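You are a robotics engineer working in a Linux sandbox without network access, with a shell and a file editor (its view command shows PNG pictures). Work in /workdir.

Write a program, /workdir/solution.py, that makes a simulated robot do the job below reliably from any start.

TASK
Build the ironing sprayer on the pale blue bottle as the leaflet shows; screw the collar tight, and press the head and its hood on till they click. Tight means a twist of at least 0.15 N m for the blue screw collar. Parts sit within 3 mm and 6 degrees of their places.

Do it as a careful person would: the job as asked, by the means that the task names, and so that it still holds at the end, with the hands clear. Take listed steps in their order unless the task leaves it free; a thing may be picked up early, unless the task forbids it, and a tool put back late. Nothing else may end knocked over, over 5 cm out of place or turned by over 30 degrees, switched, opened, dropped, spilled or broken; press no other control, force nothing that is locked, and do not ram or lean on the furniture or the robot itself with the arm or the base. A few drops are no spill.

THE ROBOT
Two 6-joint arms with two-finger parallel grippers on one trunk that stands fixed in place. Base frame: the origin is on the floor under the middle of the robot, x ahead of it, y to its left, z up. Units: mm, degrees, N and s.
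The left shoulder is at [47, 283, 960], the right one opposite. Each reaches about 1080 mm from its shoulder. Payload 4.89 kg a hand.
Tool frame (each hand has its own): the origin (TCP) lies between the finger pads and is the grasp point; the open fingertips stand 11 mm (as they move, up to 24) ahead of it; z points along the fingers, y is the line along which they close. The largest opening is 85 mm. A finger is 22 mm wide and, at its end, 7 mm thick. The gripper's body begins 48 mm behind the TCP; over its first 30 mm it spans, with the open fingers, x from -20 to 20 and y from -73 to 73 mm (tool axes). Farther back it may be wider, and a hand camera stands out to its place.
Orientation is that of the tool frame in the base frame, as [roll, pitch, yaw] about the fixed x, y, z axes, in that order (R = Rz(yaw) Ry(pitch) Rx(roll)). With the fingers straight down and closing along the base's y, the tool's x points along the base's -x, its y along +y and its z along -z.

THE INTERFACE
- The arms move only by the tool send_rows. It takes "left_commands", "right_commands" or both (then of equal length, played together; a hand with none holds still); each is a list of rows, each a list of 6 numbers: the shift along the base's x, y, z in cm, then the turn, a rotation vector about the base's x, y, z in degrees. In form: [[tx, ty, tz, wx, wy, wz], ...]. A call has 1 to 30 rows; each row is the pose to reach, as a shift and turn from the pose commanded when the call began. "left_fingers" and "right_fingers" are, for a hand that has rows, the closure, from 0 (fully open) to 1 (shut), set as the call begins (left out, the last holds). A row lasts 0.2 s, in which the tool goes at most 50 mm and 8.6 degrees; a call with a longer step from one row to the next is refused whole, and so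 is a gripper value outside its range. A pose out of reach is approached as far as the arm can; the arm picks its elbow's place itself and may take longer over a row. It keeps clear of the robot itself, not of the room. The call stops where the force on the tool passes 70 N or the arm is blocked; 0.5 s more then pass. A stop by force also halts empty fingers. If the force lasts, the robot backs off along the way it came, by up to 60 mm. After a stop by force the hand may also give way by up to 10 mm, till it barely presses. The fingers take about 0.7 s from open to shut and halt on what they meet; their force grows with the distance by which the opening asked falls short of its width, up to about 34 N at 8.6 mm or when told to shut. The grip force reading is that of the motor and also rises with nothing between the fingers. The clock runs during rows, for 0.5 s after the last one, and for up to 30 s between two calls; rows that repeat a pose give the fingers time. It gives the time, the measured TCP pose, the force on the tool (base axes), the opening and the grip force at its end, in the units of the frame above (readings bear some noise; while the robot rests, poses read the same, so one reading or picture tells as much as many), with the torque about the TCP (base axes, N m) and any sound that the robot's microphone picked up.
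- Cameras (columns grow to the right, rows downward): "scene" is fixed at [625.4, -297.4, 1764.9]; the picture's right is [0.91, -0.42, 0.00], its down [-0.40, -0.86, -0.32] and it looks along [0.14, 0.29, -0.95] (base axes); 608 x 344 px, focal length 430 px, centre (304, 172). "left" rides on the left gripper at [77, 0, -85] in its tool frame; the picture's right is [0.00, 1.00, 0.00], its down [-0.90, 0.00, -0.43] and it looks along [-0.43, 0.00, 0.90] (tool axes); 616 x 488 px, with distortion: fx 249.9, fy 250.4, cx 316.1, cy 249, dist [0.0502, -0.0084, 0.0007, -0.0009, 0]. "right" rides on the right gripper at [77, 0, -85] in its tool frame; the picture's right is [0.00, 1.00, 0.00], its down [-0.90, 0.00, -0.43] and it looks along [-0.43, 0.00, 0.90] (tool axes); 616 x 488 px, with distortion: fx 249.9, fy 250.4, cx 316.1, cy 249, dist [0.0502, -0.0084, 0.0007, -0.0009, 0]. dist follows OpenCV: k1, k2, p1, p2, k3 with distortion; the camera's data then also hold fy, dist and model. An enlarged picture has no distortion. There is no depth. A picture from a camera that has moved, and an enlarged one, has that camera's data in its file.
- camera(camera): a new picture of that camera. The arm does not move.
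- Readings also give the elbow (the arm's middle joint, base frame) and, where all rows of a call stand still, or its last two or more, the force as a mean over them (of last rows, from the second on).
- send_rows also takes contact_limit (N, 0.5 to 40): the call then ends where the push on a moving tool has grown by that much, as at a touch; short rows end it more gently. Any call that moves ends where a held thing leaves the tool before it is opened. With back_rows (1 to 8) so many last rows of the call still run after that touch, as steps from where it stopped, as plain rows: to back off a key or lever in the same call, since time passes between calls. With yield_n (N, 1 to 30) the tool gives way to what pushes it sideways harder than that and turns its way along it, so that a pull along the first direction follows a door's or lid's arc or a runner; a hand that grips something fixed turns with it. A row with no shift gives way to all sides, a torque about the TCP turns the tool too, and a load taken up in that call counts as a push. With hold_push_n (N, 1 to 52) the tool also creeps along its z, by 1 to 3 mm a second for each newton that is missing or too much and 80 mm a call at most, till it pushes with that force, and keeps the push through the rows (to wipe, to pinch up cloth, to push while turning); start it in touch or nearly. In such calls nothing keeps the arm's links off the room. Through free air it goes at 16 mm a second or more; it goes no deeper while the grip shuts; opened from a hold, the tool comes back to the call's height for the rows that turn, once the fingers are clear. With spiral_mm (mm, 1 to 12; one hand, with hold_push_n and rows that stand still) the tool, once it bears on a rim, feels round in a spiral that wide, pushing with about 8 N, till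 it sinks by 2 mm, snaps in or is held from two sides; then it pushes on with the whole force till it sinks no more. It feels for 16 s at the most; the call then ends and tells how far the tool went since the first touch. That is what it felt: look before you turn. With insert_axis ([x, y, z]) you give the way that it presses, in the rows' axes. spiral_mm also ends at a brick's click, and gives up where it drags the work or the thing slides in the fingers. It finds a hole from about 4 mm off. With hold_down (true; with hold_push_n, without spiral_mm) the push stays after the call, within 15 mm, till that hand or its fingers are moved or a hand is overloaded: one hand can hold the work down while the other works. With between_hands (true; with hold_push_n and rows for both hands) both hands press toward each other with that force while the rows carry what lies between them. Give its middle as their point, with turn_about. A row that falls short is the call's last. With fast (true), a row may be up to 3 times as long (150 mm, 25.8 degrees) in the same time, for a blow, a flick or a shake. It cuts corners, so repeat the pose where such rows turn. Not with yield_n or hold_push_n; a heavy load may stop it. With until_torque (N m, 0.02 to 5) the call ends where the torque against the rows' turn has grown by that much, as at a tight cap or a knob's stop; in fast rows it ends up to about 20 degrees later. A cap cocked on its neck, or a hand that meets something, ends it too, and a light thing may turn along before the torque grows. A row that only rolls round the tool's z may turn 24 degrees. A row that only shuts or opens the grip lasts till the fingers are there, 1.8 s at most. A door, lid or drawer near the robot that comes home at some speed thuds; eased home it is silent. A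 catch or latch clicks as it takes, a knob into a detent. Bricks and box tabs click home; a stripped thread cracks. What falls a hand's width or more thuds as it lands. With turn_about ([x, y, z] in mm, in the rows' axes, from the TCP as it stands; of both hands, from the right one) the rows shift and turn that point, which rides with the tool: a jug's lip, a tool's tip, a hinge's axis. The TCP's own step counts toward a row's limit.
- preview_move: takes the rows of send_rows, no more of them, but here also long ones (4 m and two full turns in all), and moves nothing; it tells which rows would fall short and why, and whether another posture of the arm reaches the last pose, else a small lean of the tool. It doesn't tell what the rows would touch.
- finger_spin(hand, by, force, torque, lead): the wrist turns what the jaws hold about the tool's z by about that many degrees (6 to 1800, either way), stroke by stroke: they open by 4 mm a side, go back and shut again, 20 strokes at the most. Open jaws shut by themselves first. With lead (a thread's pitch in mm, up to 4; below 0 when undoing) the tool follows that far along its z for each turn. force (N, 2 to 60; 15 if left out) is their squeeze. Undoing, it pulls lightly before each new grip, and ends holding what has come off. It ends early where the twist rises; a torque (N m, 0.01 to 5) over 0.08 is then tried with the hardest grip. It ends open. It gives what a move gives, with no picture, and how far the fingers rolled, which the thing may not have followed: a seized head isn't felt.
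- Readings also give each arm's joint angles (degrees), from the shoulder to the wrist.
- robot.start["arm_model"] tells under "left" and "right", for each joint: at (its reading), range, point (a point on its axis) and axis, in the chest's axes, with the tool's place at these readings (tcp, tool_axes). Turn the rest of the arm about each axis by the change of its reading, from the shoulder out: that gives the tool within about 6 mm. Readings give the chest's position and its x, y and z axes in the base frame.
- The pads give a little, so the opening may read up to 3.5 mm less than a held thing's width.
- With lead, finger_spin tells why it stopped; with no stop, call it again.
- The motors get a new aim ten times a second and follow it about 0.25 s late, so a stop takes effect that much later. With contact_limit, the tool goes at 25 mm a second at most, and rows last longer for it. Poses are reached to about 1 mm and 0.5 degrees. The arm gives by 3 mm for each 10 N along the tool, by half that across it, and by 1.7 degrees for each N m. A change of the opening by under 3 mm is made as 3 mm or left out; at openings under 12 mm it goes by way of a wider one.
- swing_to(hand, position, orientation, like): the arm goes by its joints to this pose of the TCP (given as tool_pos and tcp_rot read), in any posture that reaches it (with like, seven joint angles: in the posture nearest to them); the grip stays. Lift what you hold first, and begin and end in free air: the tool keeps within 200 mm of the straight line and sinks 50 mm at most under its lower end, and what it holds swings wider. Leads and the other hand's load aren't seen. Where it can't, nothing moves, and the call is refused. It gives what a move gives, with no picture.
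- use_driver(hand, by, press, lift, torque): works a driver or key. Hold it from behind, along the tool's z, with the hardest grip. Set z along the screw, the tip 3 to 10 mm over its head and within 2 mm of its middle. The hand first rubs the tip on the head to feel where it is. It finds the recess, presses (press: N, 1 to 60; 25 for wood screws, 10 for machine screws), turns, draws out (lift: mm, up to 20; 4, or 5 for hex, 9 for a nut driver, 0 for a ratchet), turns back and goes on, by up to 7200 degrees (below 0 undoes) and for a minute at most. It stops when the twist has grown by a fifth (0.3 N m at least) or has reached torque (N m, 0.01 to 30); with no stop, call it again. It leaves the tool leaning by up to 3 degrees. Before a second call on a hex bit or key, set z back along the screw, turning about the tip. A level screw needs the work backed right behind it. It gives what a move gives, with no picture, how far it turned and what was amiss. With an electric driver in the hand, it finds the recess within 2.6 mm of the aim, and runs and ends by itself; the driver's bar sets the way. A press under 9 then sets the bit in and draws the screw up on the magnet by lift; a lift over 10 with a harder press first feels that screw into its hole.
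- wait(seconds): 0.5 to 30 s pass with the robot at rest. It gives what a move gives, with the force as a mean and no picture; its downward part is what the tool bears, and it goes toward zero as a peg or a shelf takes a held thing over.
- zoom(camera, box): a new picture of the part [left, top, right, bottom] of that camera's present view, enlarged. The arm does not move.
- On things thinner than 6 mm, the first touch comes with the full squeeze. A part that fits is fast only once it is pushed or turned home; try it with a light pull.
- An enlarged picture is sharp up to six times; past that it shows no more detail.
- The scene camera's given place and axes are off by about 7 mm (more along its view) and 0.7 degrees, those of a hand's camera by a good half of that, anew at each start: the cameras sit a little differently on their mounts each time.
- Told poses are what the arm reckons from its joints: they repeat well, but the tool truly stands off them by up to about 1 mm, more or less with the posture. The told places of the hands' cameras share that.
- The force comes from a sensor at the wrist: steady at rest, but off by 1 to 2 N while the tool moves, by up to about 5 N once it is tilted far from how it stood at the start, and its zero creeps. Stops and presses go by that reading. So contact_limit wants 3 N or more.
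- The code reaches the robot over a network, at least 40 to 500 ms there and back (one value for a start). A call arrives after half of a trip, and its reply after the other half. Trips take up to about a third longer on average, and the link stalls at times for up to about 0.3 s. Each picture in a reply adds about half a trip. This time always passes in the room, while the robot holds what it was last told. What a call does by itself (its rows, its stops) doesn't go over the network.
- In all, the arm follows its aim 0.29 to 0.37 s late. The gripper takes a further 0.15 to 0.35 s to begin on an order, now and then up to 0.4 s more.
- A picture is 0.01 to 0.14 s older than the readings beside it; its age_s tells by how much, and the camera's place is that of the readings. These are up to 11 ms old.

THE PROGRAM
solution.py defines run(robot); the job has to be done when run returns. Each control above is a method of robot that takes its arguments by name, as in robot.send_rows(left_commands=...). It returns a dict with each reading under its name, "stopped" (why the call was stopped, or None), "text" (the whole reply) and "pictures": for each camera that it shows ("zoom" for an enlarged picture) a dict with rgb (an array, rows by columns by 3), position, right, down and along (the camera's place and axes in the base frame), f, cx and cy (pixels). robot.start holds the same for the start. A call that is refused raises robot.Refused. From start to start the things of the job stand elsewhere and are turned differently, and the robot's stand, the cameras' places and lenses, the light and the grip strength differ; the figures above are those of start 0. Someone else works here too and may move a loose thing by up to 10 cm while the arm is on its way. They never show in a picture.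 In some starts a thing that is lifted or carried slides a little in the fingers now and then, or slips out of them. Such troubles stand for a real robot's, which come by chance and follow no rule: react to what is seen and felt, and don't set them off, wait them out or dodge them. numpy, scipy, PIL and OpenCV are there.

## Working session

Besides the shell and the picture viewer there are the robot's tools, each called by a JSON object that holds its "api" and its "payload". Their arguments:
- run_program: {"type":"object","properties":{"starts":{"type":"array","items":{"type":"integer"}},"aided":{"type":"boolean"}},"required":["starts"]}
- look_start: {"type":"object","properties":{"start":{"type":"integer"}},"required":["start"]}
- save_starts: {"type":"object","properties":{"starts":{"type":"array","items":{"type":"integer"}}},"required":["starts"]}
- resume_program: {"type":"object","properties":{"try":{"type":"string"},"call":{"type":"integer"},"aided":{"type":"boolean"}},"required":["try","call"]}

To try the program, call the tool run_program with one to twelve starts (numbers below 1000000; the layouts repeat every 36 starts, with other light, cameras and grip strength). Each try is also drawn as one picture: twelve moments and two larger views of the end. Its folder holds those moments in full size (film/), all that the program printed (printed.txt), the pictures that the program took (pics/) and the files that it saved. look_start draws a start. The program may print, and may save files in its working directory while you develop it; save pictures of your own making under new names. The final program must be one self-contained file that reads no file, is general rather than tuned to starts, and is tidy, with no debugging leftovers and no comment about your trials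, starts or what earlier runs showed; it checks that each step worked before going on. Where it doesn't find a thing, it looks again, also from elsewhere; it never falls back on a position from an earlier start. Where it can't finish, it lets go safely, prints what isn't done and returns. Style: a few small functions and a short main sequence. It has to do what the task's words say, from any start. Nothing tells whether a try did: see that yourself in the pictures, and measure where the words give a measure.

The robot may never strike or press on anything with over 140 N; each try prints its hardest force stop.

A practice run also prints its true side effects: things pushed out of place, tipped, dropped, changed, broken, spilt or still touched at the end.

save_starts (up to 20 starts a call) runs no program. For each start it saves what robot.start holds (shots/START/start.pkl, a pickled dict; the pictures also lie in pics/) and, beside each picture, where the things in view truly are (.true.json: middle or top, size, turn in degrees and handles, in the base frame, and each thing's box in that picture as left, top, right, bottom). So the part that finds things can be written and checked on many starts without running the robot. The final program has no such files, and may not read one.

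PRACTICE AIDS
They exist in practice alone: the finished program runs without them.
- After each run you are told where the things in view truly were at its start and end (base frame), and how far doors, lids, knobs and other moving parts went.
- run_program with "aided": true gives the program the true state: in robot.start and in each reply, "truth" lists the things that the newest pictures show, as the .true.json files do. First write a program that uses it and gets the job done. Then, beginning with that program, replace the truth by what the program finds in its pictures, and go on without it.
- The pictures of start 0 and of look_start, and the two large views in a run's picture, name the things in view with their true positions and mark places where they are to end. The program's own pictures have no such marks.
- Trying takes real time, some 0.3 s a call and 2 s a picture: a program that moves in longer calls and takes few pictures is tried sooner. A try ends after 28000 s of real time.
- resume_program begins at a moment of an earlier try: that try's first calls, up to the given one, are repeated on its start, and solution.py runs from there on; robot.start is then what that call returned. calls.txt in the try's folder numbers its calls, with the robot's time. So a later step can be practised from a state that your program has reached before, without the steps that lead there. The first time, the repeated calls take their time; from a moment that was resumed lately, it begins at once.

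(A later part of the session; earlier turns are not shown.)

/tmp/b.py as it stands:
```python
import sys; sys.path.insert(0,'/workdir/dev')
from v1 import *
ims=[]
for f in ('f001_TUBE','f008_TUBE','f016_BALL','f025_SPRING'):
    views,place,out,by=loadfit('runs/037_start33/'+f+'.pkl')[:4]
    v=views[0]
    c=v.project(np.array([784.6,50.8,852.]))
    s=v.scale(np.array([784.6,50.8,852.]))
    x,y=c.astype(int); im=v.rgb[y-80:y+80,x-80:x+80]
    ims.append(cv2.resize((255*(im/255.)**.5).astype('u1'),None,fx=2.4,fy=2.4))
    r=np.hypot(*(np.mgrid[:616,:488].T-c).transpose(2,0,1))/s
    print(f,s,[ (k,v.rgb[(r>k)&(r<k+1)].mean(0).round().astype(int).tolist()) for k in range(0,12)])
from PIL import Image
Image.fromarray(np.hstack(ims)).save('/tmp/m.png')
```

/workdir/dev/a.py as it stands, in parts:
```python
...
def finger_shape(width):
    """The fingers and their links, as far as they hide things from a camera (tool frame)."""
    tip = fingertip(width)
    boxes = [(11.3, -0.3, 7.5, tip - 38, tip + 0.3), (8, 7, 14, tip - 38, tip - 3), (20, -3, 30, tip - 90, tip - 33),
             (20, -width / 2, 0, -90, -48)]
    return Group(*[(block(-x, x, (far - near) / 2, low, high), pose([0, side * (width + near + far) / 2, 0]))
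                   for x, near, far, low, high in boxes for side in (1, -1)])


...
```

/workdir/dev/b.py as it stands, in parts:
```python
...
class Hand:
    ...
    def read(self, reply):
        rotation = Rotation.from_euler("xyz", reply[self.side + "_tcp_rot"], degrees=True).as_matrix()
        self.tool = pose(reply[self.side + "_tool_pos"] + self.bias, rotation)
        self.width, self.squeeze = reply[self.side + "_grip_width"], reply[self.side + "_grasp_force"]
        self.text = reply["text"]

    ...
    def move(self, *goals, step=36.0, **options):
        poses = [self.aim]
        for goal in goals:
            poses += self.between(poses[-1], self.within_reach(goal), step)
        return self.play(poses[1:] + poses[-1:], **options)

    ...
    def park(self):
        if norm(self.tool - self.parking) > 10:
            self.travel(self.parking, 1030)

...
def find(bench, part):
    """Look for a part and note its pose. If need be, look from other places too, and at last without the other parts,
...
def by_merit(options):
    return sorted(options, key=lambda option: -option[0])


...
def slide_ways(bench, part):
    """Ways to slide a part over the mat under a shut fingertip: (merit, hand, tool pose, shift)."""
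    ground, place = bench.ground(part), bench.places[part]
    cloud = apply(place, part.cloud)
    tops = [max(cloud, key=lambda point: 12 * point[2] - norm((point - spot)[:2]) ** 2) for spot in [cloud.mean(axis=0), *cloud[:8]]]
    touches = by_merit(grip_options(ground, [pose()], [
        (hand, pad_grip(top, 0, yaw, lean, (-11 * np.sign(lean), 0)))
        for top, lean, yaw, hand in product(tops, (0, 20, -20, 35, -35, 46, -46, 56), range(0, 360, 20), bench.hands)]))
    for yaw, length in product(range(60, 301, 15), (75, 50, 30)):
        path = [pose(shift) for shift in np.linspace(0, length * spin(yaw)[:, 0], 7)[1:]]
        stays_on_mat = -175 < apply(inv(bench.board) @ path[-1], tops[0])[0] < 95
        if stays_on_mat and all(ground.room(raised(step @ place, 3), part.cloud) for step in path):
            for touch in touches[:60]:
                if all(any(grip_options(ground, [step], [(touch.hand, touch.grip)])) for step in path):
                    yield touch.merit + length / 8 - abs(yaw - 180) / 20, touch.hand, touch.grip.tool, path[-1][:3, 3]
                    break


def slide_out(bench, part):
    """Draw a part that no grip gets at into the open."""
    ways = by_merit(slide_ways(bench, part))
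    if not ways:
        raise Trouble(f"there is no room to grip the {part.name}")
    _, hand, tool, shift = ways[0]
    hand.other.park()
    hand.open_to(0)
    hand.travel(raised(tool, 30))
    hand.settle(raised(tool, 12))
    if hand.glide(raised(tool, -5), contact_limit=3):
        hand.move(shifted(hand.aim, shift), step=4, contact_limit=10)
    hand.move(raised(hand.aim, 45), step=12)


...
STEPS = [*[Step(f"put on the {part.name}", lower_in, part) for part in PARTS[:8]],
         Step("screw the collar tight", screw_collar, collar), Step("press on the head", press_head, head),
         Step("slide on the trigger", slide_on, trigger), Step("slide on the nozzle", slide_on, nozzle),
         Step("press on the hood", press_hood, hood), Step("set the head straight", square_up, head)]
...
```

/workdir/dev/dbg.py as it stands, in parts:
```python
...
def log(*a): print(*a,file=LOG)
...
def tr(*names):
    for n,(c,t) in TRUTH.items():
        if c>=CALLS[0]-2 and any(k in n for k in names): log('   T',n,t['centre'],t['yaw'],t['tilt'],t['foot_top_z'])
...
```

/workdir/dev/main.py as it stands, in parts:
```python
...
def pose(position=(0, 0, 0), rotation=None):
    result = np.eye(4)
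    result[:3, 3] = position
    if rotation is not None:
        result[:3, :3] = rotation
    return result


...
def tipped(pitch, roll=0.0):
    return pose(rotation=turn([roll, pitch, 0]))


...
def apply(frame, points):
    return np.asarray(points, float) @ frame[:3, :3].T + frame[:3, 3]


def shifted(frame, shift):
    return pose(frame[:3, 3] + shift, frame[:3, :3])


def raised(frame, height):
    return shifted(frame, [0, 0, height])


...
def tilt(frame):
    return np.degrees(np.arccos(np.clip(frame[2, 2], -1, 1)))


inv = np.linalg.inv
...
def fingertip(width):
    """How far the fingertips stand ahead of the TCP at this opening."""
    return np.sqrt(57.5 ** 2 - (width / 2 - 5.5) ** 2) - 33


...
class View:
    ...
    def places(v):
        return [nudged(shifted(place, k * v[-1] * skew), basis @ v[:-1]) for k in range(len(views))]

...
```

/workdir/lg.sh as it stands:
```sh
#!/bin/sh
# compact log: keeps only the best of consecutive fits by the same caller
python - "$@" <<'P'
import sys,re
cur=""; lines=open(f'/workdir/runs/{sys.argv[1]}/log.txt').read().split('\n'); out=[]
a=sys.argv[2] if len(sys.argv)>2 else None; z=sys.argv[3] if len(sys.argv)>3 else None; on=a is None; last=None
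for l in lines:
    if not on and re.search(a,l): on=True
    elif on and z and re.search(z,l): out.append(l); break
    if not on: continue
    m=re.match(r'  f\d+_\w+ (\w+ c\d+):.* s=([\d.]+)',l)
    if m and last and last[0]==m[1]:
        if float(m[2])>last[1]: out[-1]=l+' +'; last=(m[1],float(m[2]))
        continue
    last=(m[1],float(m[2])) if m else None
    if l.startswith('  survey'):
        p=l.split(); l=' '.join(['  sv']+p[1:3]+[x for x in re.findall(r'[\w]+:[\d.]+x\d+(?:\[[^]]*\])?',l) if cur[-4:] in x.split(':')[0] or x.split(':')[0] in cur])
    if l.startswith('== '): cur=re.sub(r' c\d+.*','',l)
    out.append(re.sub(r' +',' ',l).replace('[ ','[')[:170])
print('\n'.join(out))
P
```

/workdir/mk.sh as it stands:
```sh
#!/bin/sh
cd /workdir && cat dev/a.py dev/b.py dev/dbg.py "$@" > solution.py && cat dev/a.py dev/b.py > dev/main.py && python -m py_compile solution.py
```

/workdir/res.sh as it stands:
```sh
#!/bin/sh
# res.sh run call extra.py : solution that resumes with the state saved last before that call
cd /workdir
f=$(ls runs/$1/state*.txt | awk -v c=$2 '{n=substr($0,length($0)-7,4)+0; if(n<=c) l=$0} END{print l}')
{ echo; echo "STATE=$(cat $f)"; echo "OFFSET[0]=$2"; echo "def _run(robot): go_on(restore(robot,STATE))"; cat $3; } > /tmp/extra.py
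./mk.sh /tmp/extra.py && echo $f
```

```bash
cd /workdir; sed -n 830,1160p dev/b.py
```

```text
    let_go(bench, hand, 45)
    bench.places[part] = bench.seat(part)
    if not (seen_in_barrel if part in HIDDEN else seen_on_neck)(bench, hand, part):
        raise Trouble(f"the {part.name} is not seen in its place")


def is_seated(part, place, seat):
    return abs(place[2, 3] - seat[2, 3]) < 2 + (part is collar) and tilt(inv(seat) @ place) < 5


def seen_on_neck(bench, hand, part):
    seat = bench.seat(part)
    views = hand.look_with_both(apply(seat, [0, 0, part.high[2] - 6]), 26)
    place, score = fit(part.shape, views, seat, [1, 1, 2, 2, 2, 0], 4, [(bench.stack(), bench.rim)])
    return score > 0.4 and is_seated(part, place, seat)


def seen_in_barrel(bench, hand, part):
    """Look straight down the barrel and compare the middle of its floor with the floor's edge:
    the tube hides the bottle's blue, the ball shines in the middle, and the spring at the edge as well."""
    hand.other.park()
    hand.open_to(60)
    hand.travel(hand.vantage(bench.rim[:3, 3], hand.toward(bench.rim) + 175 * hand.sign, 35, 165, -10))
    view = hand.look(apply(bench.rim, [0, 0, -20]), 18)
    place, score = fit(BARREL, [view], bench.seat(barrel), [1, 1, 0, 0, 0, 0], 3)
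    spots = [view.project(apply(place, ring(radius, 12)[:, :3])).astype(int) for radius in (1.5, 5.8)]
    red, green, _ = np.subtract(*[np.median(view.image[each[:, 1], each[:, 0]], axis=0) for each in spots])
    return score > 0.7 and {tube: green - red < 0.1, ball: green > 0.3, spring: green < 0.5}[part]


def screw_collar(bench, part):
    """Turn the collar stroke by stroke until a slow stroke meets well over the twist asked for."""
    hand = min(bench.hands, key=lambda hand: norm((bench.rim[:3, 3] - hand.base)[:2]))
    toward, height, stiff = hand.toward(bench.rim), 0.0, False

    def at(yaw, height):
        return pose(apply(bench.rim, [0, 0, height + 28.5]), attitude(toward + yaw, -35))

    sweep = next((yaw for yaw in (45, 40, 35, 30) if hand.reaches(at(yaw, 20)) and hand.reaches(at(-yaw, 20))), 20)
    hand.other.watch(bench.rim, toward + 5 * hand.sign)
    hand.open_to(47)
    hand.travel(at(sweep, 30))
    for stroke in range(36):
        if stroke % 3 == 0 or stiff:
            height = collar_height(bench, [hand.other.look(apply(bench.rim, [0, 0, height + 10]), 30)], height)
        hand.open_to(47)
        hand.settle(at(sweep, height))
        hand.open_to(28)
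        check_hold(hand, 35.8)
        if stiff and hand.play([at(sweep - yaw, height) for yaw in np.arange(1.5, 33, 1.5)], until_torque=0.27):
            break
        height = max(height - sweep / 60, part.seat[2, 3])
        stiff = not stiff and hand.move(at(-sweep, height), until_torque=0.27)
    else:
        raise Trouble("the collar does not get tight")
    hand.move(raised(pose(at(0, height)[:3, 3], spin(3) @ hand.tool[:3, :3]), -6), step=1.5, contact_limit=5)
    hand.release(45)
    if abs(collar_height(bench, hand.look_with_both(bench.rim[:3, 3], 30), height) - part.seat[2, 3]) > 2:
        raise Trouble("the collar is stuck before it is down")


def collar_height(bench, views, guess):
    seen, score = fit(COLLAR, views, raised(bench.rim, guess), [1, 1, 2, 1, 1, 0], 4)
    if score < 0.35:
        raise Trouble("the collar is not seen")
    return seen[2, 3] - bench.rim[2, 3]


# ---------------------------------------------------------------- the head and its parts

def head_pose(bench, yaw):
    return pose(apply(bench.rim, head.seat[:3, 3]), spin(yaw))


def working_heading(bench, hand):
    """The heading for the nose while a hand puts parts on it: as near the leaflet's as the arm's reach allows."""
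    grip = trigger.grips[-1 if hand is bench.left else 1]

    def strain(yaw):
        _, wrist, last = hand.posture(head_pose(bench, yaw) @ pose([53, 0, 18]) @ grip.tool)
        return max(norm(wrist), STRETCH - 12) + 100 * (abs(last) > 162)

    return min(NOSE_HEADING + hand.sign * np.arange(0, 69, 3), key=strain)


def nose_heading(bench):
    return heading(bench.places[head][:3, 0])


def press_till_click(bench, hand, stroke):
    """Press the held part along a stroke until it is hard to move, ease off, and let go if it has clicked."""
    start, hand.clicked = hand.tool, False
    hand.move(shifted(hand.aim, stroke), step=2, contact_limit=26)
    hand.move(pose(hand.tool[:3, 3] + [0, 0, 1], start[:3, :3]), step=4)
    if not hand.clicked:
        raise Trouble(f"the {hand.part.name} does not click on")
    let_go(bench, hand, 40)


def riders(bench):
    """The parts that sit loosely on the nose."""
    return [part for part in (trigger, nozzle) if part in bench.mounted]


def head_group(bench, parts):
    """The head, with its hood once that is on, and these parts on its nose."""
    body = Group(HEAD, (HOOD, hood.seat)) if hood in bench.mounted else HEAD
    return Group(body, *[(part.shape, shifted(part.seat, [bench.slack[part], 0, 0])) for part in parts])


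def measure_head(bench, hand, screens=()):
    """Note where the head, which can swivel and nod, is just now, and how far the parts on its nose stand forward.
    A part that is missing from it has to be put on again."""
    views = hand.look_with_both(apply(bench.places[head], [12, 0, 16]), 44)
    whole, give, along = head_group(bench, riders(bench)), [1.5, 1.5, 1, 2, 2, 4], {}
    changes = sorted(product((0, 3, -3, 7, -7, 12, -12), (0, 3, -3, 6.5, 10, 14)), key=norm)
    starts = [(bench.places[head], 4)] + [(head_pose(bench, nose_heading(bench) + swivel) @ tipped(nod), 10) for swivel, nod in changes]
    place, _ = best_fit((fit(whole, views, start, give, reach, screens) for start, reach in starts), 0.66)
    members = {part: (shape, place @ seat) for part, (shape, seat) in zip([head, *riders(bench)], whole.members)}
    for part, (shape, guess) in members.items():
        others = [member for each, member in members.items() if each is not part]
        found, score = fit(shape, views, guess, [3, 0.3, 0.3, 0.3, 1, 0.3], 10, [*screens, *others], place[:3, :3])
        if score < 0.35:
            bench.done = [step for step in bench.done if step.part is not part or part is head]
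            raise Trouble(f"the {part.name} is not seen in its place")
        along[part] = (inv(place) @ found)[0, 3]
    bench.slack.update({part: along[part] - along[head] - part.seat[0, 3] for part in riders(bench)})
    bench.places[head] = fit(head_group(bench, riders(bench)), views, place @ pose([along[head], 0, 0]), give, 0, screens)[0]


def handle_head(bench, goal):
    """Grip the head lengthwise, which drives trigger and nozzle home, and bring it to a pose."""
    start = bench.places[head]
    back, front = -25.5 if hood in bench.mounted else -20, 45.6 + bench.slack[nozzle] if nozzle in bench.mounted else 41.8
    for lean, hand, side in product((-30, 30, -40, 40, -50, 50), bench.hands, (-90, 90)):
        grip = pad_grip([(back + front) / 2, 0, 18], front - back, side, lean, (0, 6))
        tools = [raised(place, lift) @ grip.tool for place in (start, goal) for lift in (30, 0)]
        if not hand.load and all(map(hand.reaches, tools)) and abs(hand.yaw(tools[1]) - hand.yaw(tools[3])) < 120:
            break
    else:
        raise Trouble("the head is out of reach")
    hand.other.park()
    hand.open_to(85.5)
    hand.travel(tools[0], 1030)
    if hand.glide(tools[1], contact_limit=5):
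        raise Trouble("the fingers met something beside the head")
    hand.settle(tools[1])
    hand.open_to(grip.width - 5)
    change = np.r_[(goal - start)[:3, 3], turn_vector(goal[:3, :3] @ start[:3, :3].T)]
    hand.move(*[nudged(start, k * change) @ grip.tool for k in np.linspace(0, 1, int(norm(change) / 3) + 2)])
    hand.settle(tools[3])
    hand.release(45)
    bench.places[head] = goal


def set_straight(bench, yaw, tolerance):
    """See to it that the head is upright with its nose at this heading, and that the nozzle is home.
    The head is set a little back, as its weight tips the piston forward in its guide."""
    goal = head_pose(bench, yaw)
    measure_head(bench, face_top(bench))
    for spare in (0, 0, 0, 2):
        error, loose = inv(goal) @ bench.places[head], bench.slack[nozzle] if nozzle in bench.mounted else 0
        if max(norm(turn_vector(error[:3, :3])), norm(error[:2, 3]) - 0.5, 2 * loose) < tolerance + spare:
            return
        handle_head(bench, goal @ tipped(-1.5))
        measure_head(bench, face_top(bench))
    raise Trouble("the head does not stay straight")


def press_head(bench, part):
    """Set the head on the piston's rod and press it down until it clicks."""
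    hand = pick(bench, part, [(bench.right, part.grips[0])])
    seat = bench.seat(part)
    line_up(bench, hand, part, raised(seat, ROD_TOP + 4 - part.seat[2, 3]), 65)
    press_till_click(bench, hand, [0, 0, -36])
    bench.places[part] = seat


def offset_on_head(bench, hand, part):
    """Measure the head and the held part; returns the part's offset from its place, in the head's axes."""
    measure_head(bench, hand, [(part.shape, held_pose(hand))])
    measure_held(hand, part, [(head_group(bench, riders(bench)), bench.places[head])])
    return (inv(bench.seat(part)) @ held_pose(hand))[:3, 3]


def off_seat(bench, hand, part, offset):
    """The tool pose that holds the part at an offset from its place on the head; tipped back where the arm is too short."""
    tools = [bench.seat(part) @ pose(offset) @ tipped(-back) @ hand.load.tool for back in range(9)]
    return next((tool for tool in tools if hand.reaches(tool, 0)), tools[0])


def glide_to(bench, hand, part, offset, **options):
    return hand.glide(shifted(hand.tool, (bench.seat(part) @ pose(offset) - held_pose(hand))[:3, 3]), **options)


def grips_at_head(bench, part, lead):
    """The right hand works from behind the head, as steeply as its reach allows, and the left hand from the front."""
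    behind, start = [grip for grip in part.grips if grip.tool[0, 2] > 0], bench.seat(head) @ part.seat @ pose(lead)
    handy = [grip for grip in behind if bench.right.reaches(start @ grip.tool)] or behind[-1:]
    return [(bench.right, grip) for grip in handy] + [(bench.left, grip) for grip in part.grips[len(behind):]]


def bring_to_head(bench, part, lead):
    """Pick up a part and hold it at the offset `lead` from its place on the head. Returns the hand."""
    hand = pick(bench, part, grips_at_head(bench, part, lead), lambda hand: set_straight(bench, working_heading(bench, hand), 4.5))
    height = 62 if part is trigger else 35
    carry_to(bench, hand, bench.seat(part) @ pose([65 * hand.sign, 0, height]))
    offset_on_head(bench, hand, part)
    hand.move(off_seat(bench, hand, part, [lead[0], 0, height + 8]), off_seat(bench, hand, part, lead), step=15)
    return hand


def bottle_lean(bench, hand):
    """How far forward, along the nose, the bottle leans at the height of the head."""
    seat, axes = bench.rim @ collar.seat, spin(nose_heading(bench))
    place, _ = fit(COLLAR, [hand.look(apply(bench.rim, [0, 0, 5]), 40)], seat, [3, 0.3, 0.3, 0, 1, 0], 12, axes=axes)
    return 1.3 * (place - seat)[:3, 3] @ axes[:, 0]


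def slide_on(bench, part):
    """Slide the trigger or the nozzle along the nose in stages. Where it catches the bottle tips: back off and aim anew.
    Once the part is on the nose, the head gives way about its foot and takes on the part's attitude."""
    gap = 44.5 - part.low[0] - part.seat[0, 3]
    hand = bring_to_head(bench, part, [gap + 3, 0, 0])
    foot, upright = (bench.places[head] @ inv(head.seat))[:3, 3], bottle_lean(bench, hand.other)
    aims, wanted = cycle([(0, 0.4), (-0.4, 0.9), (0.4, 0), (0, 1.3), (0, -0.3)]), -np.inf
    try:
        for stage in range(12):
            x, y, z = offset_on_head(bench, hand, part)
            if x < gap - 6 and np.hypot(y, z) > 4.5:
                break
            if x < 0.5 * stage:
                bench.slack[part] = x
                return let_go(bench, hand, 35)
            if x > wanted + 2.5:
                aim = next(aims)
            if x > gap - 6:
                hand.settle(off_seat(bench, hand, part, [gap, *aim]))
                x, wanted, track = gap, gap - 9, bench.seat(part)
            else:
                wanted, track = max(x - 10, -0.7), pose(foot, held_pose(hand)[:3, :3]) @ head.seat @ part.seat
            _, y, z = (inv(track) @ held_pose(hand))[:3, 3]
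            hand.glide(shifted(hand.tool, track[:3, :3] @ [wanted - x, aim[0] - y, aim[1] - z]), contact_limit=5)
            tipping = upright - bottle_lean(bench, hand.other)
            if tipping > 0.7:
                hand.glide(shifted(hand.tool, track[:3, 0] * (tipping + 3 * (tipping > 1.5))))
        raise Trouble(f"the {part.name} does not go onto the nose")
    finally:
        if hand.load:
            x = (inv(bench.seat(part)) @ held_pose(hand))[0, 3]
            hand.glide(shifted(hand.tool, bench.places[head][:3, 0] * (gap + 3 - x)))


def press_hood(bench, part):
    """Lower the hood a little behind its place so that its back wall clears the head, draw it forward and press.
    If its rim lands on the head, lift it and aim anew."""
    hand = bring_to_head(bench, part, [-1.5, 0, 25])
    for aim in ((-1.6, 0), (-2.2, 0), (-1.6, 1.2), (-1.6, -1.2)):
        offset_on_head(bench, hand, part)
        hand.settle(off_seat(bench, hand, part, [*aim, 20]))
        if not glide_to(bench, hand, part, [*aim, 8], contact_limit=4):
            glide_to(bench, hand, part, [0.2, 0, 4], contact_limit=4)
            return press_till_click(bench, hand, -25 * bench.places[head][:3, 2])
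        glide_to(bench, hand, part, [*aim, 25])
    raise Trouble("the hood does not go over the head")


def square_up(bench, part):
    set_straight(bench, NOSE_HEADING, 3)


# ---------------------------------------------------------------- the job

Step = namedtuple("Step", "name action part")
STEPS = [*[Step(f"put on the {part.name}", lower_in, part) for part in PARTS[:8]],
         Step("screw the collar tight", screw_collar, collar), Step("press on the head", press_head, head),
         Step("slide on the trigger", slide_on, trigger), Step("slide on the nozzle", slide_on, nozzle),
         Step("press on the hood", press_hood, hood), Step("set the head straight", square_up, head)]


def stand_back(bench, empty_handed):
    """Take both hands clear. Unless they are to be empty, a part that is held well stays in the hand."""
    for hand in bench.hands:
        if not (hand.load and is_held(hand, hand.load.width)):
            hand.release(30)
        elif empty_handed or not hand.ready:
            put_aside(bench, hand)
    for hand in bench.hands:
        hand.park()


def succeeds(robot, action, *arguments):
    try:
        action(*arguments)
    except InPlace:
        pass
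    except (Trouble, robot.Refused) as trouble:
        print("Trouble:", trouble)
        return False
    return True


def run(robot):
    bench = Bench(robot)
    if not succeeds(robot, find_board, bench):
        return print("Not done: the bottle was not found, so nothing is built.")
    work(robot, bench)


def work(robot, bench):
    troubles = Counter()
    while todo := [step for step in STEPS if step not in bench.done]:
        step = todo[0]
        if succeeds(robot, step.action, bench, step.part):
            bench.done.append(step)
            continue
        troubles[step] += 1
        if troubles[step] > 1:
            bench.upset.add(step.part)
        any(succeeds(robot, stand_back, bench, troubles[step] % 3 == 0) for _ in range(2))
        if troubles[step] == 9:
            return print("Not done:", "; ".join(step.name for step in todo))
    for hand in bench.hands:
        hand.park()
    print("The sprayer is built.")
```

```bash
cd /workdir; cat dev/dbg.py; cat dev/x6.py; cat dev/x5.py; cat dev/w.py; cat dev/v1.py
```

```text
# ======== DEV ========
import pickle, os, time, sys, traceback
from PIL import Image
np.set_printoptions(precision=2, suppress=True, linewidth=200)
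LOG=open('log.txt','w',buffering=1)
def log(*a): print(*a,file=LOG)
_fit=fit; _n=[0]; CALLS=[0]; TRUTH={}; T0=time.time()
def shape_name(s): return next((k for k,v in globals().items() if v is s and k.isupper()),'grp')
def overlay(shape,view,place,screens=()):
    im=np.ascontiguousarray((255*(view.rgb/255.)**.8).astype('u1'))
    _,px,_=view.outline(shape,place,screens)
    for p in px: cv2.circle(im,(int(round(p[0]*8)),int(round(p[1]*8))),8,(255,0,255),-1,cv2.LINE_AA,3)
    return im
def fit(shape,views,place,give,reach=0.0,screens=(),axes=np.eye(3)):
    out,score=_fit(shape,views,place,give,reach,screens,axes)
    fr=sys._getframe(1)
    while fr.f_code.co_name in('<genexpr>','<listcomp>','best_fit','fit_loose','swung','refit','fit_leaning'): fr=fr.f_back
    by=fr.f_code.co_name
    if by=='inspect' or by=='find_on_bottle' and score<.35: return out,score
    if by=='seen_in_barrel':
        spots=[views[0].project(apply(out,ring(radius,12)[:,:3])).astype(int) for radius in (1.5,5.8)]
        c=[np.median(views[0].image[e[:,1],e[:,0]],axis=0) for e in spots]; log('  BORE',fr.f_locals['part'].name,np.exp(c[0])-20,np.exp(c[1])-20,f'g-r={c[0][1]-c[1][1]-c[0][0]+c[1][0]:.2f} g={c[0][1]-c[1][1]:.2f}')
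    if by=='measure_head':
        SC.append(round(score,2))
        if reach: return out,score
    if by=='bottle_lean': return out,score
    if by=='calibrate': return out,score
    _n[0]+=1; name=f'f{_n[0]:03d}_{shape_name(shape)}'
    im=np.hstack([overlay(shape,v,out,screens) for v in views]); cv2.putText(im,f'{name} {score:.2f} {by}',(5,20),0,.7,(255,255,0),2)
    Image.fromarray(im).save(f'{name}.jpg',quality=85)
    if KEEP: pickle.dump(([dict(rgb=cv2.imencode('.jpg',v.rgb,[1,96])[1],f=v.focal,c=v.centre,camera=v.camera,tool=v.tool,hands=v.hands) for v in views],place,out,by),open(f'{name}.pkl','wb'))
    if by=='measure_held': log(f'  {name} {by} c{CALLS[0]}: d={(inv(place)@out)[:3,3]} r={turn_vector((inv(place)@out)[:3,:3])} s={score:.2f}')
    elif by!='measure_head': log(f'  {name} {by} c{CALLS[0]}: {out[:3,3]} d={out[:3,3]-place[:3,3]} up={np.degrees(out[:2,2])} yaw={heading(out[:3,0]):.1f} s={score:.2f}')
    return out,score
class Spy:
    def __init__(s,robot): s._r=robot; s.start=robot.start; s.Refused=robot.Refused
    def __getattr__(s,k):
        f=getattr(s._r,k)
        def g(**kw):
            CALLS[0]+=1; r=f(**kw)
            if CALLS[0]>MAXCALLS[0]: raise RuntimeError('too many calls')
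            if r.get('truth'):
                for t in (r['truth']['things'] if isinstance(r['truth'],dict) else r['truth']): TRUTH[t['name']]=(CALLS[0],t)
            extra=[l for l in r['text'].split('\n') if l and not l.startswith(('t:','left_','right_','chest','stops so far','left joints','right joints')) and k not in('zoom','camera')]
            if extra: log(f'  [{CALLS[0]} {k} t={r.get("t")}]',' | '.join(extra).replace('the force on the tool changed by as much as was asked; the commanded pose now lies on the row\'s line, as far along as the tool got','contact')[:300])
            if k=='send_rows':
                side='left' if 'left_commands' in kw else 'right'
                TRACE.write(f"{CALLS[0]} {sys._getframe(2).f_code.co_name}<{sys._getframe(3).f_code.co_name} {side} n={len(kw[side+'_commands'])} {r[side+'_tool_pos']} {r[side+'_tcp_rot']} F={r[side+'_force']} T={r[side+'_torque']} w={r[side+'_grip_width']} g={r[side+'_grasp_force']}\n")
            return r
        return g
TRACE=open('trace.txt','w',buffering=1)
def tr(*names):
    for n,(c,t) in TRUTH.items():
        if c>=CALLS[0]-2 and any(k in n for k in names): log('   T',n,t['centre'],t['yaw'],t['tilt'],t['foot_top_z'])
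def logged(name,after=None):
    f=globals()[name]
    def g(*a,**k):
        if after is None: log(f'== {name}',*[x.name for x in a if isinstance(x,Part)],f'c{CALLS[0]} {time.time()-T0:.0f}s')
        try: r=f(*a,**k)
        except Trouble as e: log(f'!! {name} c{CALLS[0]}: {e}'); raise
        if after: after(r,*a)
        return r
    g.__name__=name; globals()[name]=g
for n in ('lower_in','screw_collar','press_head','slide_on','press_hood','square_up','reposition','stand_back','handle_head'): logged(n)
def _cal(r,h,rim): log('  cal',h.side,r[:3,3],(inv(CAMERA)@h.mount)[:3,3],turn_vector((inv(CAMERA)@h.mount)[:3,:3]))
logged('calibrate',_cal)
_take=take; _inspect=inspect
def take(b,p,h,g,place):
    log('  take',p.name,h.side,[k for k,x in enumerate(p.grips) if x is g],f'w={g.width:.1f}{"s"*bool(g.askew)} yaw={h.yaw(place@g.tool):.0f} lean={tilt(place@g.tool@tipped(180)):.0f} room={b.ground(p).room(place@g.tool,gripper_points(g.width))}')
    return _take(b,p,h,g,place)
def inspect(b,hand,part,places):
    middle, views = apply(places[0], part.middle), []
    look=hand.look
    hand.look=lambda *a: (views.append(look(*a)),views[-1])[1]
    try: ok=_inspect(b,hand,part,places)
    finally: del hand.look
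    place=b.places[part]; score=float(ok)
    log(f'  inspect {part.name} n={len(places)} {place[:3,3]} up={place[2,:3]} yaw={heading(place[:3,1])-90:.0f} s={score:.2f}'); tr(part.name)
    _n[0]+=1; Image.fromarray(np.hstack([overlay(part.shape,v,place) for v in views])).save(f'f{_n[0]:03d}_inspect.jpg',quality=85)
    pickle.dump(([dict(rgb=cv2.imencode('.jpg',v.rgb,[1,96])[1],f=v.focal,c=v.centre,camera=v.camera,tool=v.tool,hands=v.hands) for v in views],places,place,part.name),open(f'f{_n[0]:03d}_inspect.pkl','wb'))
    return ok
logged('working_heading',lambda r,*a: log('  heading',r))
logged('offset_on_head',lambda r,*a: log('  offset',r))
def _mh(r,b,*a):
    p=b.places[head]; log(f'  HEAD c{CALLS[0]} {(p-head_pose(b,0))[:3,3]} nod={-np.degrees(p[2,0]):.1f} roll={np.degrees(p[2,1]):.1f} yaw={nose_heading(b):.1f} slack',{q.name:round(float(b.slack[q]),1) for q in riders(b)},SC); SC.clear()
SC=[]
logged('measure_head',_mh)
logged('set_straight',lambda r,*a: tr('head','trigger','nozzle','bottle'))
logged('bottle_lean',lambda r,*a: log('  lean',round(r,2)))
logged('seen_in_barrel',lambda r,b,h,p: r or (log('  NOT seated'),tr(p.name)))
logged('find_on_bottle')
logged('seen_on_neck',lambda r,b,h,p: r or (log('  NOT seated'),tr(p.name)))
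_patches=patches; _s=[0]
def patches(view,board,blanks):
    found=list(_patches(view,board,blanks)); _s[0]+=1
    pickle.dump((dict(rgb=cv2.imencode('.png',view.rgb)[1],f=view.focal,c=view.centre,camera=view.camera,tool=view.tool),board),open(f'survey{_s[0]:02d}.pkl','wb'))
    Image.fromarray(view.rgb).save(f'survey{_s[0]:02d}.jpg',quality=85)
    return found
logged('survey',lambda r,b,h,*a: log('  survey',_s[0],h.side,f'c{CALLS[0]}',' '.join(f'{p.name}:{k[0][0]:.2f}x{len(k)}'+('' if p.stand is not None and abs(k[0][1]-b.board@p.stand).max()<.01 else str((inv(b.board)@k[0][1])[:2,3].round().astype(int).tolist())) for p,k in r.items())))
_run=run
def run(robot):
    try: _run(Spy(robot))
    except Exception: log(traceback.format_exc()); print(traceback.format_exc()[-90:])
    log(f'end c{CALLS[0]} {time.time()-T0:.0f}s')
def dump_state(b):
    st=dict(board=b.board.tolist(),done=len(b.done),slack={p.name:float(x) for p,x in b.slack.items()},places={p.name:q.tolist() for p,q in b.places.items()},hands=[dict(mount=h.mount.tolist(),bias=h.bias.tolist(),elbow=float(min(h.elbow_room,9999)),hue=np.asarray(getattr(h,'mat_colour',0)).tolist()) for h in b.hands])
    open(f'state{CALLS[0]+OFFSET[0]:04d}.txt','w').write(repr(st))
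OFFSET=[0]; MAXCALLS=[900]
def restore(robot,st):
    b=Bench(robot); by={p.name:p for p in PARTS}
    b.board=np.array(st['board']); b.done=STEPS[:st['done'] if 'done' in st else len(st['mounted'])+(len(st['mounted'])>8)]; b.places={by[n]:np.array(q) for n,q in st['places'].items()}
    b.slack={p:st.get('slack',{}).get(p.name,0) for p in (trigger,nozzle)}
    for h,d in zip(b.hands,st['hands']):
        h.mount=np.array(d['mount']); h.bias=np.array(d['bias']); h.elbow_room=d['elbow']; h.mat_colour=np.array(d['hue']); h.read(robot.start); h.aim=h.tool
    return b
def dumping(name):
    f=globals()[name]
    def g(b,*a,**k):
        dump_state(b); return f(b,*a,**k)
    g.__name__=name; globals()[name]=g
for n in ('lower_in','screw_collar','press_head','slide_on','press_hood','square_up'): dumping(n)
STEPS=[s._replace(action=globals()[s.action.__name__]) for s in STEPS]

KEEP=True
_look=Hand.look
def look(self,*a):
    v=_look(self,*a); v.hands=[(h.width,h.tool,h.load and h.load.tool) for h in (self,self.other)]; return v
Hand.look=look

def _sd(r,b,h,place): log(f'  set down {(inv(b.board)@place)[:3,3]} up={place[2,:3]}')
logged('set_down',_sd)

# deliberate drops
_carry=carry_to; DROPS=set(); RNG=[None]; MAXCALLS[0]=1100; SLIDE=set()
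def carry_to(bench,hand,place):
    if hand.part not in DROPS: return _carry(bench,hand,place)
    DROPS.discard(hand.part); SLIDE.add(hand.part)
    goal=place@hand.load.tool; h=goal[2,3]+12; hand.aim=hand.tool; poses=[hand.aim]
    for g in [raised(e,max(0,h-e[2,3])) for e in (hand.aim,goal)]+[goal]: poses+=hand.between(poses[-1],hand.within_reach(g),36)
    k=int(RNG[0].integers(2,max(3,len(poses)-4))); name=hand.part.name
    hand.play(poses[1:k])
    log(f'@@ DROP {name} row {k}/{len(poses)} at {(inv(bench.board)@held_pose(hand))[:3,3]}')
    try: hand.play(poses[k:k+6]+poses[k:k+6][-1:],**{hand.side+'_fingers':float(np.clip(1-(hand.width+9)/85.5,0,1))})
    except Trouble: pass
    hand.robot.wait(seconds=1.5); hand.open_to(0); hand.open_to(20)
    hand.robot.camera(camera='scene'); tr(name)
    raise Trouble('dropped on purpose')
def work(robot,bench):
    RNG[0]=np.random.default_rng(int(abs(bench.left.mount[:3,3]).sum()*1e4))
    DROPS.update([trigger,[head,nozzle,ball,bush,spring,ball][RNG[0].integers(6)]])
    log('@@ plan',[p.name for p in DROPS]); troubles=Counter(); skipped=[]
    while todo:=[step for step in STEPS if step not in bench.done and step not in skipped]:
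        step=todo[0]
        if succeeds(robot,step.action,bench,step.part):
            bench.done.append(step)
            if troubles[step]: log(f'@@ OK {step.name} after {troubles[step]} c{CALLS[0]}')
            continue
        troubles[step]+=1
        if troubles[step]>1: bench.upset.add(step.part)
        any(succeeds(robot,stand_back,bench,troubles[step]%3==0) for _ in range(2))
        if troubles[step]==4:
            log(f'@@ FAILED {step.name} c{CALLS[0]}'); print('FAILED',step.name); skipped.append(step)
            any(succeeds(robot,stand_back,bench,True) for _ in range(2))
            if step.part in (barrel,piston,head): return
    print('end')
def succeeds(robot,action,*a):
    try: action(*a)
    except InPlace: log('@@ in place')
    except (Trouble,robot.Refused) as t: log('@@ trouble',str(t)[:90]); return False
    return True

_find=find
def find(bench,part):
    _find(bench,part)
    if part in SLIDE and not bench.on_stand(part):
        SLIDE.discard(part); ways=by_merit(slide_ways(bench,part))
        if ways and (part is not trigger or RNG[0].random()<.6):
            _,hand,tool,shift=ways[0]; a=apply(bench.places[part],part.middle)
            slide_out(bench,part); _find(bench,part)
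            log(f'@@ SLIDE {part.name} {hand.side} lean={tilt(tool@tipped(180)):.0f} c{CALLS[0]} wanted {shift} got {apply(bench.places[part],part.middle)-a}')
logged('slide_out')

# deliberate drops
_carry=carry_to; DROPS=set(); RNG=[None]; MAXCALLS[0]=1000
def carry_to(bench,hand,place):
    if hand.part not in DROPS: return _carry(bench,hand,place)
    DROPS.discard(hand.part)
    goal=place@hand.load.tool; h=goal[2,3]+12; hand.aim=hand.tool; poses=[hand.aim]
    for g in [raised(e,max(0,h-e[2,3])) for e in (hand.aim,goal)]+[goal]: poses+=hand.between(poses[-1],hand.within_reach(g),36)
    k=int(RNG[0].integers(2,max(3,len(poses)-4))); name=hand.part.name
    hand.play(poses[1:k])
    log(f'@@ DROP {name} row {k}/{len(poses)} at {(inv(bench.board)@held_pose(hand))[:3,3]}')
    try: hand.play(poses[k:k+6]+poses[k:k+6][-1:],**{hand.side+'_fingers':float(np.clip(1-(hand.width+9)/85.5,0,1))})
    except Trouble: pass
    hand.robot.wait(seconds=1.5); hand.open_to(0); hand.open_to(20)
    hand.robot.camera(camera='scene'); tr(name)
    raise Trouble('dropped on purpose')
def work(robot,bench):
    RNG[0]=np.random.default_rng(int(abs(bench.left.mount[:3,3]).sum()*1e4))
    DROPS.update(PARTS[k] for k in [*RNG[0].choice(8,2,replace=False,p=np.array([1.5,1,1,1.5,1,1,1.5,1.5])/10),*(8+RNG[0].choice(4,2,replace=False))])
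    log('@@ plan',[p.name for p in DROPS]); troubles=Counter(); skipped=[]
    while todo:=[step for step in STEPS if step not in bench.done and step not in skipped]:
        step=todo[0]
        if succeeds(robot,step.action,bench,step.part):
            bench.done.append(step)
            if troubles[step]: log(f'@@ OK {step.name} after {troubles[step]} c{CALLS[0]}')
            continue
        troubles[step]+=1
        if troubles[step]>1: bench.upset.add(step.part)
        any(succeeds(robot,stand_back,bench,troubles[step]%3==0) for _ in range(2))
        if troubles[step]==4:
            log(f'@@ FAILED {step.name} c{CALLS[0]}'); print('FAILED',step.name); skipped.append(step)
            any(succeeds(robot,stand_back,bench,True) for _ in range(2))
            if step.part in (barrel,piston,head): return
    print('end')
def succeeds(robot,action,*a):
    try: action(*a)
    except InPlace: log('@@ in place')
    except (Trouble,robot.Refused) as t: log('@@ trouble',str(t)[:90]); return False
    return True
def go_on(b): work(b.left.robot,b)
import sys; sys.path.insert(0,'dev'); sys.path.insert(0,'.')
from main import *
import main, pickle, glob, time
from PIL import Image
np.set_printoptions(precision=2,suppress=True,linewidth=170)
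class Fake: start=pickle.load(open('shots/0/start.pkl','rb'))
def loadfit(f):
    vs,place,out,by=pickle.load(open(f,'rb'))
    views=[View(dict(rgb=cv2.imdecode(d['rgb'],1),f=d['f'],cx=d['c'][0]+.5,cy=d['c'][1]+.5),d['tool'],d['camera'],[(finger_shape(w),t) for w,t,_ in d['hands']]) for d in vs]
    return views,place,out,by,vs[0]['hands']
def overlay(shape,view,place,screens=()):
    im=np.ascontiguousarray((255*(view.rgb/255.)**.8).astype('u1'))
    _,px,_=view.outline(shape,place,screens)
    for p in px: cv2.circle(im,(int(round(p[0]*8)),int(round(p[1]*8))),8,(255,0,255),-1,cv2.LINE_AA,3)
    return im
def bench_from(statefile):
    st=eval(open(statefile).read()); b=Bench(Fake); by={p.name:p for p in PARTS}
    b.board=np.array(st['board']); b.places={by[n]:np.array(q) for n,q in st['places'].items()}
    return b
import json
def loadpic(f,statefile,side):
    st=eval(open(statefile).read())['hands'][side=='right']; j=json.load(open(f.replace('.png','.json')))
    j['rgb']=np.array(Image.open(f).convert('RGB')); axes=np.array([j['right'],j['down'],j['along']]).T
    R=Rotation.from_matrix(axes@CAMERA[:3,:3].T).as_matrix(); tool=pose(np.array(j['position'])-R@CAMERA[:3,3]+st['bias'],R)
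    return View(j,tool,tool@np.array(st['mount']),[])
```

```bash
cd /workdir; cp dev/a.py dev/a_v5.py; cp dev/b.py dev/b_v5.py
python - <<'P'
s=open('dev/a.py').read()
s=s.replace("(20, -width / 2, 0, -90, -48)]","(20, -width / 2 - 1, 0, -90, -48)]")
open('dev/a.py','w').write(s)
P
for r in 130 137 117; do echo == $r; grep '^@@' runs/052_start$r/log.txt; grep -n 'slide_out' runs/052_start$r/trace.txt | cut -c1-230; ls runs/052_start$r/state*; done
```

```text
== 130
@@ plan ['nozzle', 'trigger']
@@ trouble the collar is not where it was seen
@@ OK put on the collar after 1 c303
@@ DROP trigger row 2/8 at [ -10.04 -107.28  142.31]
@@ trouble dropped on purpose
369:462 open_to<slide_out right n=2 [719.4, 20.0, 906.6] [-180.0, 12.2, -147.6] F=[0.2, 2.2, 0.2] T=[-0.31, 0.03, -0.07] w=0.0 g=21.8
372:465 settle<slide_out right n=2 [787.3, 73.1, 811.2] [-179.9, 19.9, -99.7] F=[0.3, 0.5, 0.2] T=[-0.11, 0.08, 0.01] w=0.0 g=21.6
373:466 settle<slide_out right n=2 [787.3, 73.2, 811.2] [-179.9, 19.9, -99.7] F=[0.2, 0.7, -0.1] T=[-0.12, 0.08, 0.0] w=0.0 g=21.4
375:468 move<slide_out right n=5 [786.5, 72.5, 838.7] [-179.9, 19.9, -99.7] F=[0.0, 0.7, -0.1] T=[-0.11, 0.04, -0.03] w=0.0 g=21.5
runs/052_start130/state0038.txt
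runs/052_start130/state0070.txt
runs/052_start130/state0099.txt
runs/052_start130/state0135.txt
runs/052_start130/state0168.txt
runs/052_start130/state0198.txt
runs/052_start130/state0229.txt
runs/052_start130/state0260.txt
runs/052_start130/state0275.txt
runs/052_start130/state0303.txt
runs/052_start130/state0393.txt
runs/052_start130/state0421.txt
runs/052_start130/state0455.txt
== 137
@@ plan ['trigger', 'spring']
@@ DROP spring row 2/13 at [-34.61 -52.73  80.37]
@@ trouble dropped on purpose
150:199 open_to<slide_out right n=2 [855.1, -116.1, 911.8] [179.9, 11.9, -106.0] F=[0.7, -0.3, 0.7] T=[0.03, 0.12, 0.02] w=0.0 g=21.9
154:203 settle<slide_out right n=2 [868.2, -47.7, 812.2] [179.9, -0.2, -0.1] F=[0.7, -1.5, 1.3] T=[0.19, 0.08, 0.01] w=0.0 g=20.8
155:204 settle<slide_out right n=2 [868.4, -47.7, 810.1] [-179.9, 0.2, -0.1] F=[0.1, -0.4, 0.3] T=[0.06, 0.03, 0.01] w=0.0 g=21.0
157:206 move<slide_out right n=20 [793.6, -46.5, 799.2] [-179.9, 0.2, 0.0] F=[0.6, 0.0, 0.4] T=[-0.01, 0.1, -0.01] w=0.0 g=21.2
158:207 move<slide_out right n=5 [793.2, -46.7, 844.2] [-179.9, 0.2, 0.0] F=[0.2, -0.4, 0.2] T=[0.06, 0.03, -0.01] w=0.0 g=21.3
runs/052_start137/state0038.txt
runs/052_start137/state0067.txt
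runs/052_start137/state0096.txt
runs/052_start137/state0130.txt
runs/052_start137/state0164.txt
runs/052_start137/state0192.txt
== 117
@@ plan ['ball', 'trigger']
@@ DROP ball row 3/9 at [-14.19 119.89 122.11]
@@ trouble dropped on purpose
127:170 open_to<slide_out left n=2 [819.9, 225.4, 900.9] [179.9, 11.8, -140.7] F=[0.0, 0.0, 0.4] T=[-0.02, -0.03, 0.03] w=0.0 g=31.6
130:173 settle<slide_out left n=2 [869.2, 267.4, 808.0] [-179.9, -20.1, -99.7] F=[-0.4, -0.4, -0.2] T=[0.08, 0.05, 0.03] w=0.0 g=31.5
131:174 settle<slide_out left n=2 [869.4, 267.6, 807.0] [-179.9, -20.0, -100.2] F=[0.1, -0.2, -0.2] T=[0.04, 0.09, -0.01] w=0.0 g=31.1
133:176 move<slide_out left n=20 [797.3, 248.4, 796.1] [-179.9, -20.0, -100.2] F=[0.1, -0.2, -0.5] T=[0.02, 0.11, -0.03] w=0.0 g=31.6
134:177 move<slide_out left n=5 [797.0, 248.4, 840.7] [-179.9, -20.0, -100.2] F=[0.1, -0.3, -0.3] T=[0.06, 0.1, -0.01] w=0.0 g=31.5
runs/052_start117/state0038.txt
runs/052_start117/state0068.txt
runs/052_start117/state0099.txt
runs/052_start117/state0133.txt
runs/052_start117/state0163.txt
```

```bash
cd /workdir
python - <<'P'
s=open('dev/b.py').read()
s=s.replace("""        hand.move(shifted(hand.aim, shift), step=4, contact_limit=10)
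    hand.move(raised(hand.aim, 45), step=12)
""","""        hand.move(*[hand.aim] * 3, shifted(hand.aim, shift), step=5, hold_push_n=4, insert_axis=[0, 0, -1])
    hand.move(raised(hand.tool, 45), step=12)
""")
s=s.replace("for spot in [cloud.mean(axis=0), *cloud[:8]]]","for spot in [cloud.mean(axis=0), *cloud[:8]]]")
open('dev/b.py','w').write(s)
P
cat > dev/s1.py <<'P'
def go_on(b):
    part=next(s.part for s in STEPS if s not in b.done); b.upset.add(part)
    for h in b.hands: h.park()
    for k in range(2):
        find(b,part); a=apply(b.places[part],part.middle); ways=by_merit(slide_ways(b,part))
        _,hand,tool,shift=ways[0]
        slide_out(b,part); hand.robot.camera(camera=hand.side); tr(part.name); find(b,part)
        log(f'@@ SLIDE {part.name} {hand.side} lean={tilt(tool@tipped(180)):.0f} c{CALLS[0]} touch {(inv(pose(a))@tool@pose([0,0,fingertip(0)]))[:3,3]} wanted {shift} got {apply(b.places[part],part.middle)-a}')
P
./res.sh 052_start137 198 dev/s1.py
```

```text
runs/052_start137/state0192.txt
```

{"api": "resume_program", "payload": {"try": "052_start137", "call": 198, "aided": true}}

```text
start 137: the program ran to its end; ended at 505 s after 45 calls; force stops 0; side effects: none; picture: runs/053_start137/film.png
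truly, at the start (base frame, mm): black neck seal middle [815.0, 110.0, 774.0], turned -90.0 degrees; white pump barrel middle [752.0, -138.0, 788.0], turned 77.0 degrees; long dip tube middle [815.0, 240.0, 802.0], turned -90.0 degrees; steel return spring middle [901.0, -53.0, 774.0], turned -150.0 degrees; green pump piston middle [864.0, 36.0, 785.0], turned 79.0 degrees; yellow guide bush middle [815.0, -110.0, 774.0], turned -90.0 degrees; blue trigger middle [925.0, -119.0, 806.0], turned -90.0 degrees; red spray nozzle middle [925.0, -205.0, 784.0], turned -90.0 degrees; blue screw collar middle [815.0, -180.0, 773.0], turned -90.0 degrees; white spray head middle [815.0, -259.0, 789.0], turned -90.0 degrees; blue head hood middle [881.0, -218.0, 773.0], turned 96.0 degrees
truly, at the end (base frame, mm): black neck seal middle [935.0, 0.0, 885.0], turned -90.0 degrees; white pump barrel middle [934.0, 0.0, 867.0], turned 75.0 degrees; long dip tube middle [934.0, 0.0, 813.0], turned -94.0 degrees; steel return spring middle [833.0, -42.0, 768.0], turned -90.0 degrees; yellow guide bush middle [815.0, -110.0, 774.0], turned -90.0 degrees; blue trigger middle [925.0, -119.0, 806.0], turned -90.0 degrees; red spray nozzle middle [925.0, -205.0, 784.0], turned -90.0 degrees; blue screw collar middle [815.0, -180.0, 773.0], turned -90.0 degrees; white spray head middle [815.0, -259.0, 789.0], turned -90.0 degrees; blue head hood middle [881.0, -218.0, 773.0], turned 96.0 degrees; pale blue sprayer bottle middle [935.0, 0.0, 824.0], turned -90.0 degrees; sprayer work board middle [890.0, 0.0, 794.0], turned -90.0 degrees
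truly, parts that move: top left built-in cupboard drawer slides from 0 (shut) to 353 (open) mm: 0 at the start, 0 to 0 on the way, 0 at the end; left built-in cupboard door turns from 0 (shut) to 108 (open) degrees: 0 at the start, 0 to 0 on the way, 0 at the end
```

```bash
cd /workdir; ./lg.sh 053_start137; grep 'slide_out' runs/053_start137/trace.txt | cut -c1-200
```

```text
 sv 1 right spring:0.70x2[-47, -53] piston:0.91x1[-72, 35] bush:1.34x1 collar:0.90x1[-120, -181] head:1.26x1 trigger:1.25x1 nozzle:1.46x1 hood:0.95x2[-55, -217]
 inspect spring n=2 [888.97 -51.28 767.74] up=[-1. 0. -0.01] yaw=-202 s=1.00
 T steel return spring [877.0, -47.0, 768.0] -111.0 90 [760.0, 776.0]
 [14 send_rows t=430.2] stopped in row 6 (right hand): contact
 T steel return spring [851.0, -42.0, 774.0] -20.0 180 [762.0, 786.0]
 sv 2 right spring:0.90x1[-84, -43] piston:0.91x1[-72, 35] bush:1.38x1 collar:0.90x1[-120, -181] head:1.27x1 trigger:1.25x1 nozzle:1.47x1 hood:0.95x2[-55, -217]
 inspect spring n=1 [851.11 -42.05 762.26] up=[0. 0. 1.] yaw=0 s=1.00
 T steel return spring [851.0, -42.0, 774.0] -20.0 180 [762.0, 786.0]
@@ SLIDE spring right lean=0 c24 touch [-8.34 1.05 5.65] wanted [-75. 0. 0.] got [-26.81 4.81 6.5 ]
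 sv 3 right spring:0.90x1[-85, -43] piston:0.91x1[-72, 35] bush:1.35x1 collar:0.90x1[-120, -181] head:1.30x1 trigger:1.24x1 nozzle:1.44x1 hood:0.95x2[-55, -217]
 inspect spring n=1 [850.89 -42.24 762.44] up=[0. 0. 1.] yaw=0 s=1.00
 T steel return spring [851.0, -42.0, 774.0] -20.0 180 [762.0, 786.0]
 [36 send_rows t=483.7] stopped in row 7 (right hand): contact
 T steel return spring [833.0, -42.0, 768.0] -90.0 90 [760.0, 776.0]
 sv 4 right spring:0.63x3[-91, -41] piston:0.91x1[-72, 35] bush:1.37x1 collar:0.91x1[-120, -181] head:1.29x1 trigger:1.26x1 nozzle:1.44x1 hood:0.96x2[-55, -217]
 inspect spring n=3 [821.27 -42.53 767.03] up=[-1. 0. -0.] yaw=0 s=1.00
 T steel return spring [833.0, -42.0, 768.0] -90.0 90 [760.0, 776.0]
@@ SLIDE spring right lean=0 c45 touch [-5.1 -1.5 11.7] wanted [-75. 0. 0.] got [-17.53 -0.26 -7.32]
end c45 287s

8 open_to<slide_out right n=2 [854.6, -115.8, 912.1] [179.7, 12.0, -106.2] F=[0.5, -0.8, 1.0] T=[0.1, 0.1, -0.01] w=0.0 g=20.7
12 settle<slide_out right n=2 [869.5, -46.8, 810.9] [-179.8, -0.3, 0.1] F=[0.2, -0.4, 0.1] T=[0.05, 0.03, 0.01] w=0.0 g=20.9
13 settle<slide_out right n=2 [870.5, -47.4, 811.1] [179.9, 0.4, 0.1] F=[0.7, -0.4, 0.0] T=[0.07, 0.11, 0.02] w=0.0 g=20.9
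15 move<slide_out right n=20 [795.4, -46.3, 787.1] [179.9, 0.3, 0.1] F=[1.7, -0.7, 2.2] T=[0.03, 0.09, 0.01] w=0.0 g=16.4
16 move<slide_out right n=4 [795.3, -46.0, 818.9] [179.9, 0.4, 0.1] F=[0.5, 0.0, -0.1] T=[0.02, 0.07, 0.01] w=0.0 g=21.4
31 open_to<slide_out right n=2 [829.8, -111.4, 917.7] [-179.8, 11.9, -104.5] F=[0.8, -0.6, 0.5] T=[0.08, 0.12, 0.03] w=0.0 g=21.3
34 settle<slide_out right n=2 [846.0, -44.6, 824.3] [179.9, 0.2, -100.1] F=[0.2, -0.6, 0.6] T=[0.07, 0.04, 0.01] w=0.0 g=20.7
35 settle<slide_out right n=2 [846.9, -45.0, 823.4] [179.8, -0.3, -100.1] F=[-0.1, -0.6, 0.0] T=[0.05, 0.0, 0.03] w=0.0 g=20.3
37 move<slide_out right n=20 [771.7, -44.4, 792.9] [179.8, -0.3, -100.1] F=[1.2, -0.6, 0.4] T=[0.09, 0.17, 0.0] w=0.0 g=20.8
38 move<slide_out right n=4 [771.5, -44.5, 819.6] [179.8, -0.3, -100.1] F=[0.3, 0.2, -0.4] T=[-0.03, 0.05, 0.01] w=0.0 g=21.6
```

```bash
cd /workdir; ./res.sh 052_start117 169 dev/s1.py
```

```text
runs/052_start117/state0163.txt
```

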